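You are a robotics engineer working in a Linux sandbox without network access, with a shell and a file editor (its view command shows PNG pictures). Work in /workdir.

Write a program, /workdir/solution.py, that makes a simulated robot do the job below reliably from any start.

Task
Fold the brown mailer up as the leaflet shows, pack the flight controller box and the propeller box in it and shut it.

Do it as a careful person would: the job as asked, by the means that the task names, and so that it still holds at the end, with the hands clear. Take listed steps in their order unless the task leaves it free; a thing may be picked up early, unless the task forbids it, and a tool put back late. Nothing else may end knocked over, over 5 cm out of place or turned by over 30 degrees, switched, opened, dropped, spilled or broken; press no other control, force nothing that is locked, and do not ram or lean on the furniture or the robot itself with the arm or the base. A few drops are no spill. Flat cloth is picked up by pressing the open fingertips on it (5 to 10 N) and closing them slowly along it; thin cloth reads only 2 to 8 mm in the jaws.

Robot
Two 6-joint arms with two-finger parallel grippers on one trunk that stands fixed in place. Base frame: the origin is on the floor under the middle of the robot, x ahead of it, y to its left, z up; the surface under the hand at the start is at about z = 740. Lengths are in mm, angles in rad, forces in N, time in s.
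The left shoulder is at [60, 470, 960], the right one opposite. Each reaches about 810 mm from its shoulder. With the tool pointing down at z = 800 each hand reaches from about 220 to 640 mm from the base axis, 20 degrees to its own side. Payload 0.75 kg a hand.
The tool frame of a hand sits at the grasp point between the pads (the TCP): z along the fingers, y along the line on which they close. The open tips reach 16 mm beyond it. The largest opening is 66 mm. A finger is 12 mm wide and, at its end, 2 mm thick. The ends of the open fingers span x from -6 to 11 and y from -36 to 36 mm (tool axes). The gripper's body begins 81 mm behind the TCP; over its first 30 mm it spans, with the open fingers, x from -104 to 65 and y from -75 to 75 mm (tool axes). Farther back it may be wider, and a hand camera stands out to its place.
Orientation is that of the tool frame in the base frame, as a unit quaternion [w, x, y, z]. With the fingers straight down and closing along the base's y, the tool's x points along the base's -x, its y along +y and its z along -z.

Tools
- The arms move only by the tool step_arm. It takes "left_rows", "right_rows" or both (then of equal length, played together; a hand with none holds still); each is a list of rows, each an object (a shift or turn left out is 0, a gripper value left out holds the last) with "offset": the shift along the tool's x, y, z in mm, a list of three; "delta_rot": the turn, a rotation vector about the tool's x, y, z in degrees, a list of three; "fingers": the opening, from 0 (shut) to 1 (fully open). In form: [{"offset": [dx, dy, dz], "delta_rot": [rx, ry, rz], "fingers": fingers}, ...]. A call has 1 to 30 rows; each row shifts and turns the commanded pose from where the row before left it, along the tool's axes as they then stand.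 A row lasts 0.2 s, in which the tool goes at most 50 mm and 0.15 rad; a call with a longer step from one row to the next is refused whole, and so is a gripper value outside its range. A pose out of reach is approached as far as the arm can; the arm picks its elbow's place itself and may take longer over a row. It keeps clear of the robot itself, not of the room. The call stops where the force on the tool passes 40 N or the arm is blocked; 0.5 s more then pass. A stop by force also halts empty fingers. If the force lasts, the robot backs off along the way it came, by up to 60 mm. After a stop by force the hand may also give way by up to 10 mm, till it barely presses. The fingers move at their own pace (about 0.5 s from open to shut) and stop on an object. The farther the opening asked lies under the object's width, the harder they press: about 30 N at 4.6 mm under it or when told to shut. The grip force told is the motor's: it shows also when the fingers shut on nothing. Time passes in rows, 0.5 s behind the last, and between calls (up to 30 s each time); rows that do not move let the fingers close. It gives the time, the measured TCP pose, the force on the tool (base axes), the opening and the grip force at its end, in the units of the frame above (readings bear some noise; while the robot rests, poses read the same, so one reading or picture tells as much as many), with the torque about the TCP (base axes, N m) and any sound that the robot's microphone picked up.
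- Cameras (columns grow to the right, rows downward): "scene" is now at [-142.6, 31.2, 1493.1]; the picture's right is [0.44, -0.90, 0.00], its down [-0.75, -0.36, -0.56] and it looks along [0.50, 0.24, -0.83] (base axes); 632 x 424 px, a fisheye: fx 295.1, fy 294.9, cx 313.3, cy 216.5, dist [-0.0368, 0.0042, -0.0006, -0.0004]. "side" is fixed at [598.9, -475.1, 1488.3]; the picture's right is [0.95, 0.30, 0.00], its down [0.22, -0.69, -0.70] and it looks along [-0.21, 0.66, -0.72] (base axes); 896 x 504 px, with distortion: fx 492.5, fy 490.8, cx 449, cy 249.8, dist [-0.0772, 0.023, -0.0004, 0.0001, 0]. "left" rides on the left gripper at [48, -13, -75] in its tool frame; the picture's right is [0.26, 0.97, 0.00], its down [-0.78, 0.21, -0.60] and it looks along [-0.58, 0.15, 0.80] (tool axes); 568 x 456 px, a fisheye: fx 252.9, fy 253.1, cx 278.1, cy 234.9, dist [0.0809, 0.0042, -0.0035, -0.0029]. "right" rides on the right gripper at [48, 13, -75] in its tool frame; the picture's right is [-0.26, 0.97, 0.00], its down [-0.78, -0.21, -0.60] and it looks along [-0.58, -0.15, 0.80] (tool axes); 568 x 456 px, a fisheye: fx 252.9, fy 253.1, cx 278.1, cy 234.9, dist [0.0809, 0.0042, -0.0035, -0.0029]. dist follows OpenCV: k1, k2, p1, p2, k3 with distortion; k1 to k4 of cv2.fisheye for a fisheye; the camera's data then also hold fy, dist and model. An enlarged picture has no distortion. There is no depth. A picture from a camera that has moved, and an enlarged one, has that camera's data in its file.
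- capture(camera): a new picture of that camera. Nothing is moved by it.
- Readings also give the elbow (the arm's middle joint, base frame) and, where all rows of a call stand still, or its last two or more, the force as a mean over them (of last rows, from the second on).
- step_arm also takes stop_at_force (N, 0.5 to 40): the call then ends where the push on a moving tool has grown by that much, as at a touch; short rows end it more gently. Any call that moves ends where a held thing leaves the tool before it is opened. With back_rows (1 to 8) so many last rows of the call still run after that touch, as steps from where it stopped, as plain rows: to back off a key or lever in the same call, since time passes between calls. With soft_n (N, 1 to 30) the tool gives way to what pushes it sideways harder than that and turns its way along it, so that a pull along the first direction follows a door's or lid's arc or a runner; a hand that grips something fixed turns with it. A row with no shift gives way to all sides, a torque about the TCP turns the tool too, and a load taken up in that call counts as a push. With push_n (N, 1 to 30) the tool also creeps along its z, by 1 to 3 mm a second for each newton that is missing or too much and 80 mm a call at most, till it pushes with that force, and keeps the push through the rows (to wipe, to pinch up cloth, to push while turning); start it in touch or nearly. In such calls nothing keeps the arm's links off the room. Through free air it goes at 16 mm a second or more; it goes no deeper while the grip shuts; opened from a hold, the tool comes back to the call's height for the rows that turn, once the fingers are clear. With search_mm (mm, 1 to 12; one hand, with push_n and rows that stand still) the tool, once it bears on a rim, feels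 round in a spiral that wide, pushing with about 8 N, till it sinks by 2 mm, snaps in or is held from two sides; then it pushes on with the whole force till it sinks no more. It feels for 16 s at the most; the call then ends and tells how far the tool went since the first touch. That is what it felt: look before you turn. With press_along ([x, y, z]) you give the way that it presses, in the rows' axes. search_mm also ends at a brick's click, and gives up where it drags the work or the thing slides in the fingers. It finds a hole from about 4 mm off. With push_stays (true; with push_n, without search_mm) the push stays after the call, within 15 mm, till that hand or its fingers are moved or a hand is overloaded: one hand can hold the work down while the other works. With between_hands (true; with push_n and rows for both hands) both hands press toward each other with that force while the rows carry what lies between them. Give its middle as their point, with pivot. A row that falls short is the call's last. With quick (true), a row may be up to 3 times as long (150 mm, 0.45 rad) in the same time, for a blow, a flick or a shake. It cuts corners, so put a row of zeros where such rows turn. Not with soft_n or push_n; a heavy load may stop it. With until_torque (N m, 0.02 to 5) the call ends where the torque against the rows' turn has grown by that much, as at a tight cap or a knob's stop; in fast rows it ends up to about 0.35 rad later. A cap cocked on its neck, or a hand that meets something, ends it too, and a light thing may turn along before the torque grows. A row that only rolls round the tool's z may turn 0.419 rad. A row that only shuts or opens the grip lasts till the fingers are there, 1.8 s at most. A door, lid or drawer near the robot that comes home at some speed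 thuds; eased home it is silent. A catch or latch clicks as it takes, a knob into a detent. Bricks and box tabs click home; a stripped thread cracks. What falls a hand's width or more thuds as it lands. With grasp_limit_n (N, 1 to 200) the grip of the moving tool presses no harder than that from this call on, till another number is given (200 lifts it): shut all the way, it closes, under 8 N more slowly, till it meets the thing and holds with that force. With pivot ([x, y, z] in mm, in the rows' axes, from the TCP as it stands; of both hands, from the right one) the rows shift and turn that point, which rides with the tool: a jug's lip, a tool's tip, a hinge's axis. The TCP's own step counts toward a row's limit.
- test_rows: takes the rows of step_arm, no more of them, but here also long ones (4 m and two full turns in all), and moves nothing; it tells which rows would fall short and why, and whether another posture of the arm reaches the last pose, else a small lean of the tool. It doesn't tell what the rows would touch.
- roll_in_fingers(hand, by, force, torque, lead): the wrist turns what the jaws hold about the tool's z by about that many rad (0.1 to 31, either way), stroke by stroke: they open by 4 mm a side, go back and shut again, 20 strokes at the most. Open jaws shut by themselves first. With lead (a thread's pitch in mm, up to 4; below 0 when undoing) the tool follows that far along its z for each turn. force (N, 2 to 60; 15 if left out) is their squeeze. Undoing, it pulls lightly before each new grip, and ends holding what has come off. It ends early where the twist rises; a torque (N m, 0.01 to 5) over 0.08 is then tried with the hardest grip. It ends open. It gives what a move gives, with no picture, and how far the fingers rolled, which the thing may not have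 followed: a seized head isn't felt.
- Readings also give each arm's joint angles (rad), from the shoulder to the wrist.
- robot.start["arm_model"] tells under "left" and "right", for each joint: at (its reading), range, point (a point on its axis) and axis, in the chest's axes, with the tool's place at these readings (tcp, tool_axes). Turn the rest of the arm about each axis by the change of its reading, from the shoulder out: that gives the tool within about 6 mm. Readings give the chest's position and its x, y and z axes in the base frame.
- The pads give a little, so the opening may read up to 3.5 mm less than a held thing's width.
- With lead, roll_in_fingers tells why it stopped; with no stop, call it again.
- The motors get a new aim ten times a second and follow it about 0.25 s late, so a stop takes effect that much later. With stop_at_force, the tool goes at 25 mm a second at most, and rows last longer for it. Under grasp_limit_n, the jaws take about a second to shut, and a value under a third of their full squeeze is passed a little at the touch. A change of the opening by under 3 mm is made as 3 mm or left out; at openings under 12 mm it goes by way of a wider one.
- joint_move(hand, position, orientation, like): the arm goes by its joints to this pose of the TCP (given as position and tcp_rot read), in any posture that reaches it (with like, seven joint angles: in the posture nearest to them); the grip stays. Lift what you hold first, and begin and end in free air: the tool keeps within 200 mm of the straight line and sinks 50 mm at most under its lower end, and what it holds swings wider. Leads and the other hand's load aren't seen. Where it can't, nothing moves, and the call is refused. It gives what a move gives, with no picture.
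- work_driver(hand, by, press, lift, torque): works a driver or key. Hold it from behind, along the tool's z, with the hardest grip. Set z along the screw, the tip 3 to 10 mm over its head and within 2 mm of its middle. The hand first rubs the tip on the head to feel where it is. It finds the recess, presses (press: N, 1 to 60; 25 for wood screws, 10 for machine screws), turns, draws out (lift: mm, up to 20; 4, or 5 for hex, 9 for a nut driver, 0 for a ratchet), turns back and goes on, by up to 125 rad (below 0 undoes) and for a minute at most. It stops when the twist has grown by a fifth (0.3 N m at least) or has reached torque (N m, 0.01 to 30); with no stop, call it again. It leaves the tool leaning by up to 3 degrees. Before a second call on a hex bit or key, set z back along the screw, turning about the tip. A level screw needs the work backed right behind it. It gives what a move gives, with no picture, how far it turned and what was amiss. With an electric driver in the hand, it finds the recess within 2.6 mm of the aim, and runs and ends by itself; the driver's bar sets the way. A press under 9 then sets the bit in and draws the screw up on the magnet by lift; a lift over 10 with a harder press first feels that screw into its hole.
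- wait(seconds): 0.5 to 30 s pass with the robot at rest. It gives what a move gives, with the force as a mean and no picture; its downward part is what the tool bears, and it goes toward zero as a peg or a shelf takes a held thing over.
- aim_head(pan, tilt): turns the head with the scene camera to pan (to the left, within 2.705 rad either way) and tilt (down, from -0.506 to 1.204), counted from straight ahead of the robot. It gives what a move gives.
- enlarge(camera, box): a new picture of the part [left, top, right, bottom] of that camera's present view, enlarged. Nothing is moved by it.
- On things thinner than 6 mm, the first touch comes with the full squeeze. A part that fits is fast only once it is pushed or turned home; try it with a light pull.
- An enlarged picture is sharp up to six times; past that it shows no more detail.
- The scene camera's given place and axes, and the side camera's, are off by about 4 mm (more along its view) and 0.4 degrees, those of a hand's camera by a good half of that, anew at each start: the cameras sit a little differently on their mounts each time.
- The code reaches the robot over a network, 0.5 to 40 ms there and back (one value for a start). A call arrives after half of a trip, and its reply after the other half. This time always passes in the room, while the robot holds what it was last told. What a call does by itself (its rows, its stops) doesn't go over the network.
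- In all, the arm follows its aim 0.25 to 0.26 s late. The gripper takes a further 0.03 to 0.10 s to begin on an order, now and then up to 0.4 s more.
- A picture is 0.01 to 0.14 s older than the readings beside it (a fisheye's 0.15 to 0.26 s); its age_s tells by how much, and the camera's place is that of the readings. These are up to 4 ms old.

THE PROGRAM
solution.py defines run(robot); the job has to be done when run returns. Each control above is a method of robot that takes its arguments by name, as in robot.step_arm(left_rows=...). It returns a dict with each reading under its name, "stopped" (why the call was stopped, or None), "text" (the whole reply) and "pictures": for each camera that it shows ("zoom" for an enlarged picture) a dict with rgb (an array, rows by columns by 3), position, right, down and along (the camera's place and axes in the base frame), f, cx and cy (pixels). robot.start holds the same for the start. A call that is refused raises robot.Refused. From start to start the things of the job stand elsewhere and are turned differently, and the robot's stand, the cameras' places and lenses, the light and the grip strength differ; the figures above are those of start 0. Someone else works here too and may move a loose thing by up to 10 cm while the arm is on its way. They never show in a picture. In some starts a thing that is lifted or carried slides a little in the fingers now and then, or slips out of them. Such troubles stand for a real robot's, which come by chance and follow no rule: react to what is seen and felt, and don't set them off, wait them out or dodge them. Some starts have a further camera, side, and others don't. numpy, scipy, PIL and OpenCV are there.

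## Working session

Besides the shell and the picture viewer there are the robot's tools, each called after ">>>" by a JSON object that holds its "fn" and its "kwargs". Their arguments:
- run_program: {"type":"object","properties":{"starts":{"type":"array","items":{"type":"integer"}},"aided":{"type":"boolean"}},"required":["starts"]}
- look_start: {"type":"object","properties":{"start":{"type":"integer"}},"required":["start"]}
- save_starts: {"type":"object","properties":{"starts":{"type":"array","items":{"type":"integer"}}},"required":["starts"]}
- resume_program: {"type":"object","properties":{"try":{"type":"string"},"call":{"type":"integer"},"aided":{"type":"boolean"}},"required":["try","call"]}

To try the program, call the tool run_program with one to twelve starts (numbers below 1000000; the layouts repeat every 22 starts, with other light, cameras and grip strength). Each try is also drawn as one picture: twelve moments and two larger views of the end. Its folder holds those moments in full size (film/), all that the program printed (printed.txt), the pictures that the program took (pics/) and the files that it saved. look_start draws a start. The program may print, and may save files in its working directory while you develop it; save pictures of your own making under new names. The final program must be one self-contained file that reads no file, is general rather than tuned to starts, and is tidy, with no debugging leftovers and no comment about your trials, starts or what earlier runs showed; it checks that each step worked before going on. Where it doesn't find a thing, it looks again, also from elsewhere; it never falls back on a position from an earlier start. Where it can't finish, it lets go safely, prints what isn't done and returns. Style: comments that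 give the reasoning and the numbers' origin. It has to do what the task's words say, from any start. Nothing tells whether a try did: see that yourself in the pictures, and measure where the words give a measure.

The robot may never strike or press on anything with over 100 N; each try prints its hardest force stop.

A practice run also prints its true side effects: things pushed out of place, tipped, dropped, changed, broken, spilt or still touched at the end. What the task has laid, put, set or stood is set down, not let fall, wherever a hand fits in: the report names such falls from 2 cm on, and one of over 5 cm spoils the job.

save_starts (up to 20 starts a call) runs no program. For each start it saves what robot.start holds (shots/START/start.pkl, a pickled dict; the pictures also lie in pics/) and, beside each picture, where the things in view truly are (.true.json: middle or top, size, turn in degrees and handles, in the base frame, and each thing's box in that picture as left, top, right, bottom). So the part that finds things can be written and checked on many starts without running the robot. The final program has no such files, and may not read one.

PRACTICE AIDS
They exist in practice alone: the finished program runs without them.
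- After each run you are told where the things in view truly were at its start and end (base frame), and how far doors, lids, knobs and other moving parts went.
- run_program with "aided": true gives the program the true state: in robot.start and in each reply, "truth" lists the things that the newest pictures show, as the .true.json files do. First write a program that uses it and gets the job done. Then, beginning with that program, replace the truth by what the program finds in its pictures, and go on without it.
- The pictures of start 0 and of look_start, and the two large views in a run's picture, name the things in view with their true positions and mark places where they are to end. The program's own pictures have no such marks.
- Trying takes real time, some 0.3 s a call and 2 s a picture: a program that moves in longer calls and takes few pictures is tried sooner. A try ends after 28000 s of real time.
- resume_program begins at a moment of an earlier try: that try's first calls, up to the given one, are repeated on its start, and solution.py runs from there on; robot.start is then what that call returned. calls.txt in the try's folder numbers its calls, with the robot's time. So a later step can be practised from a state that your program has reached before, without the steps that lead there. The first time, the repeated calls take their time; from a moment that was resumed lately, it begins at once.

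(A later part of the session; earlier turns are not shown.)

View /workdir/view/end062_zoom.png

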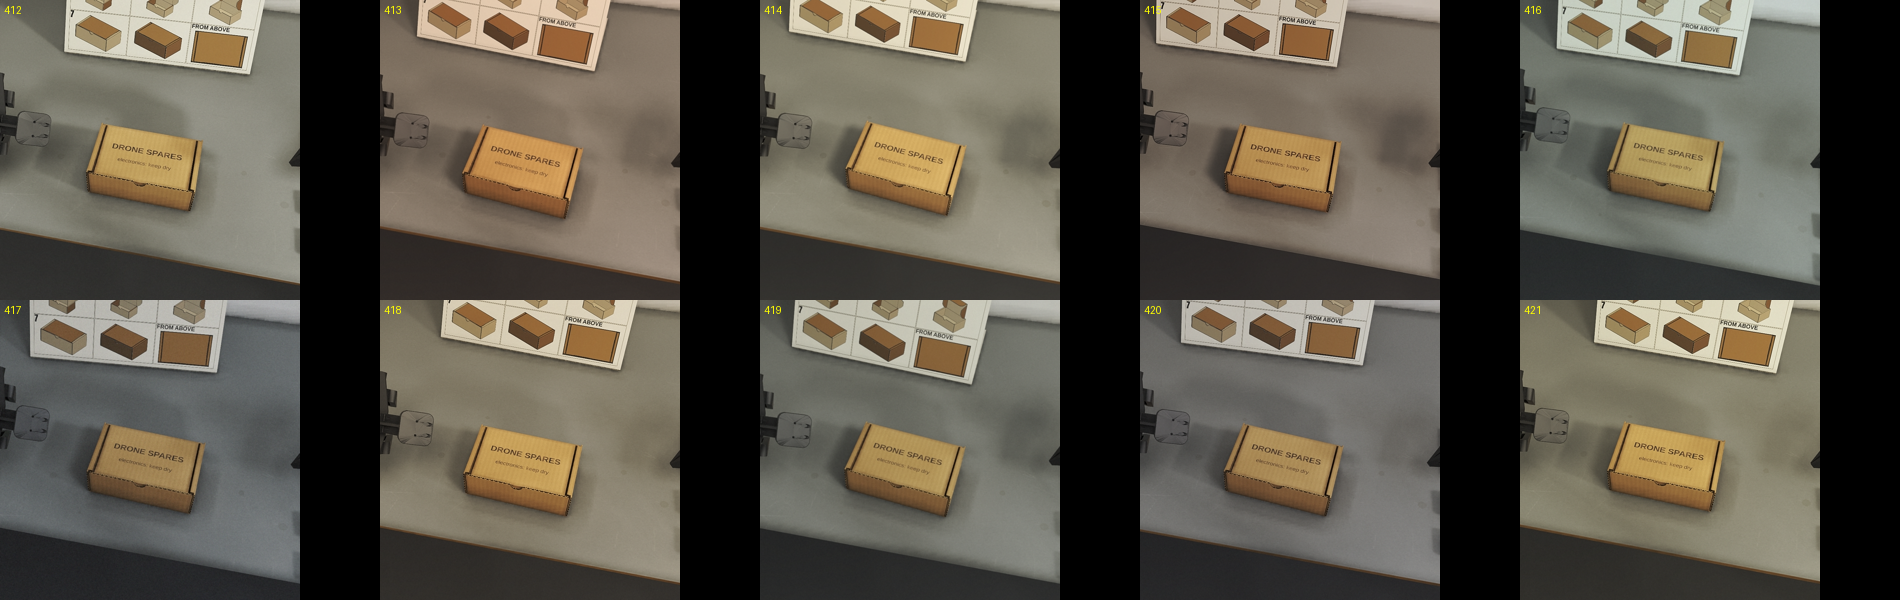

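View /workdir/view/end062_film.png

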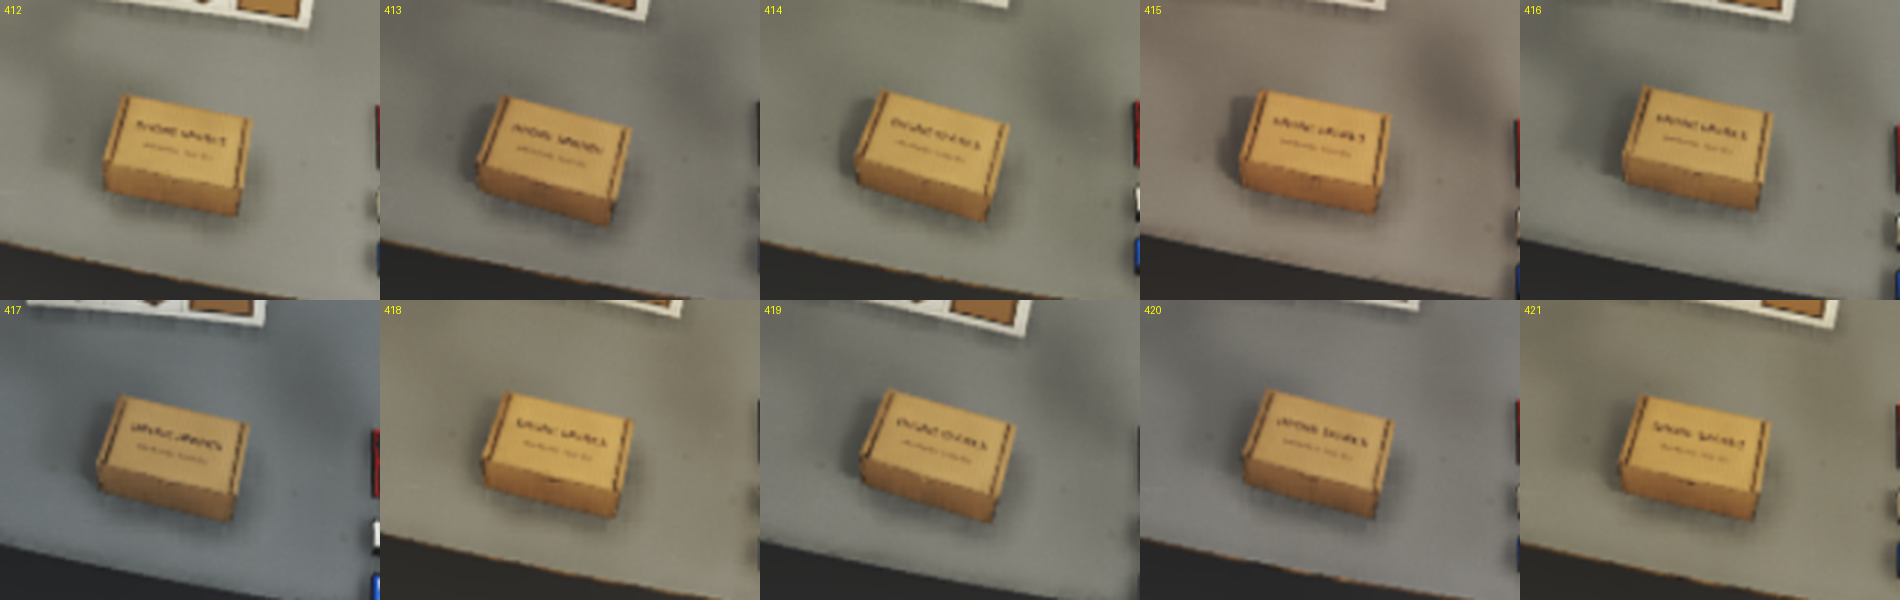

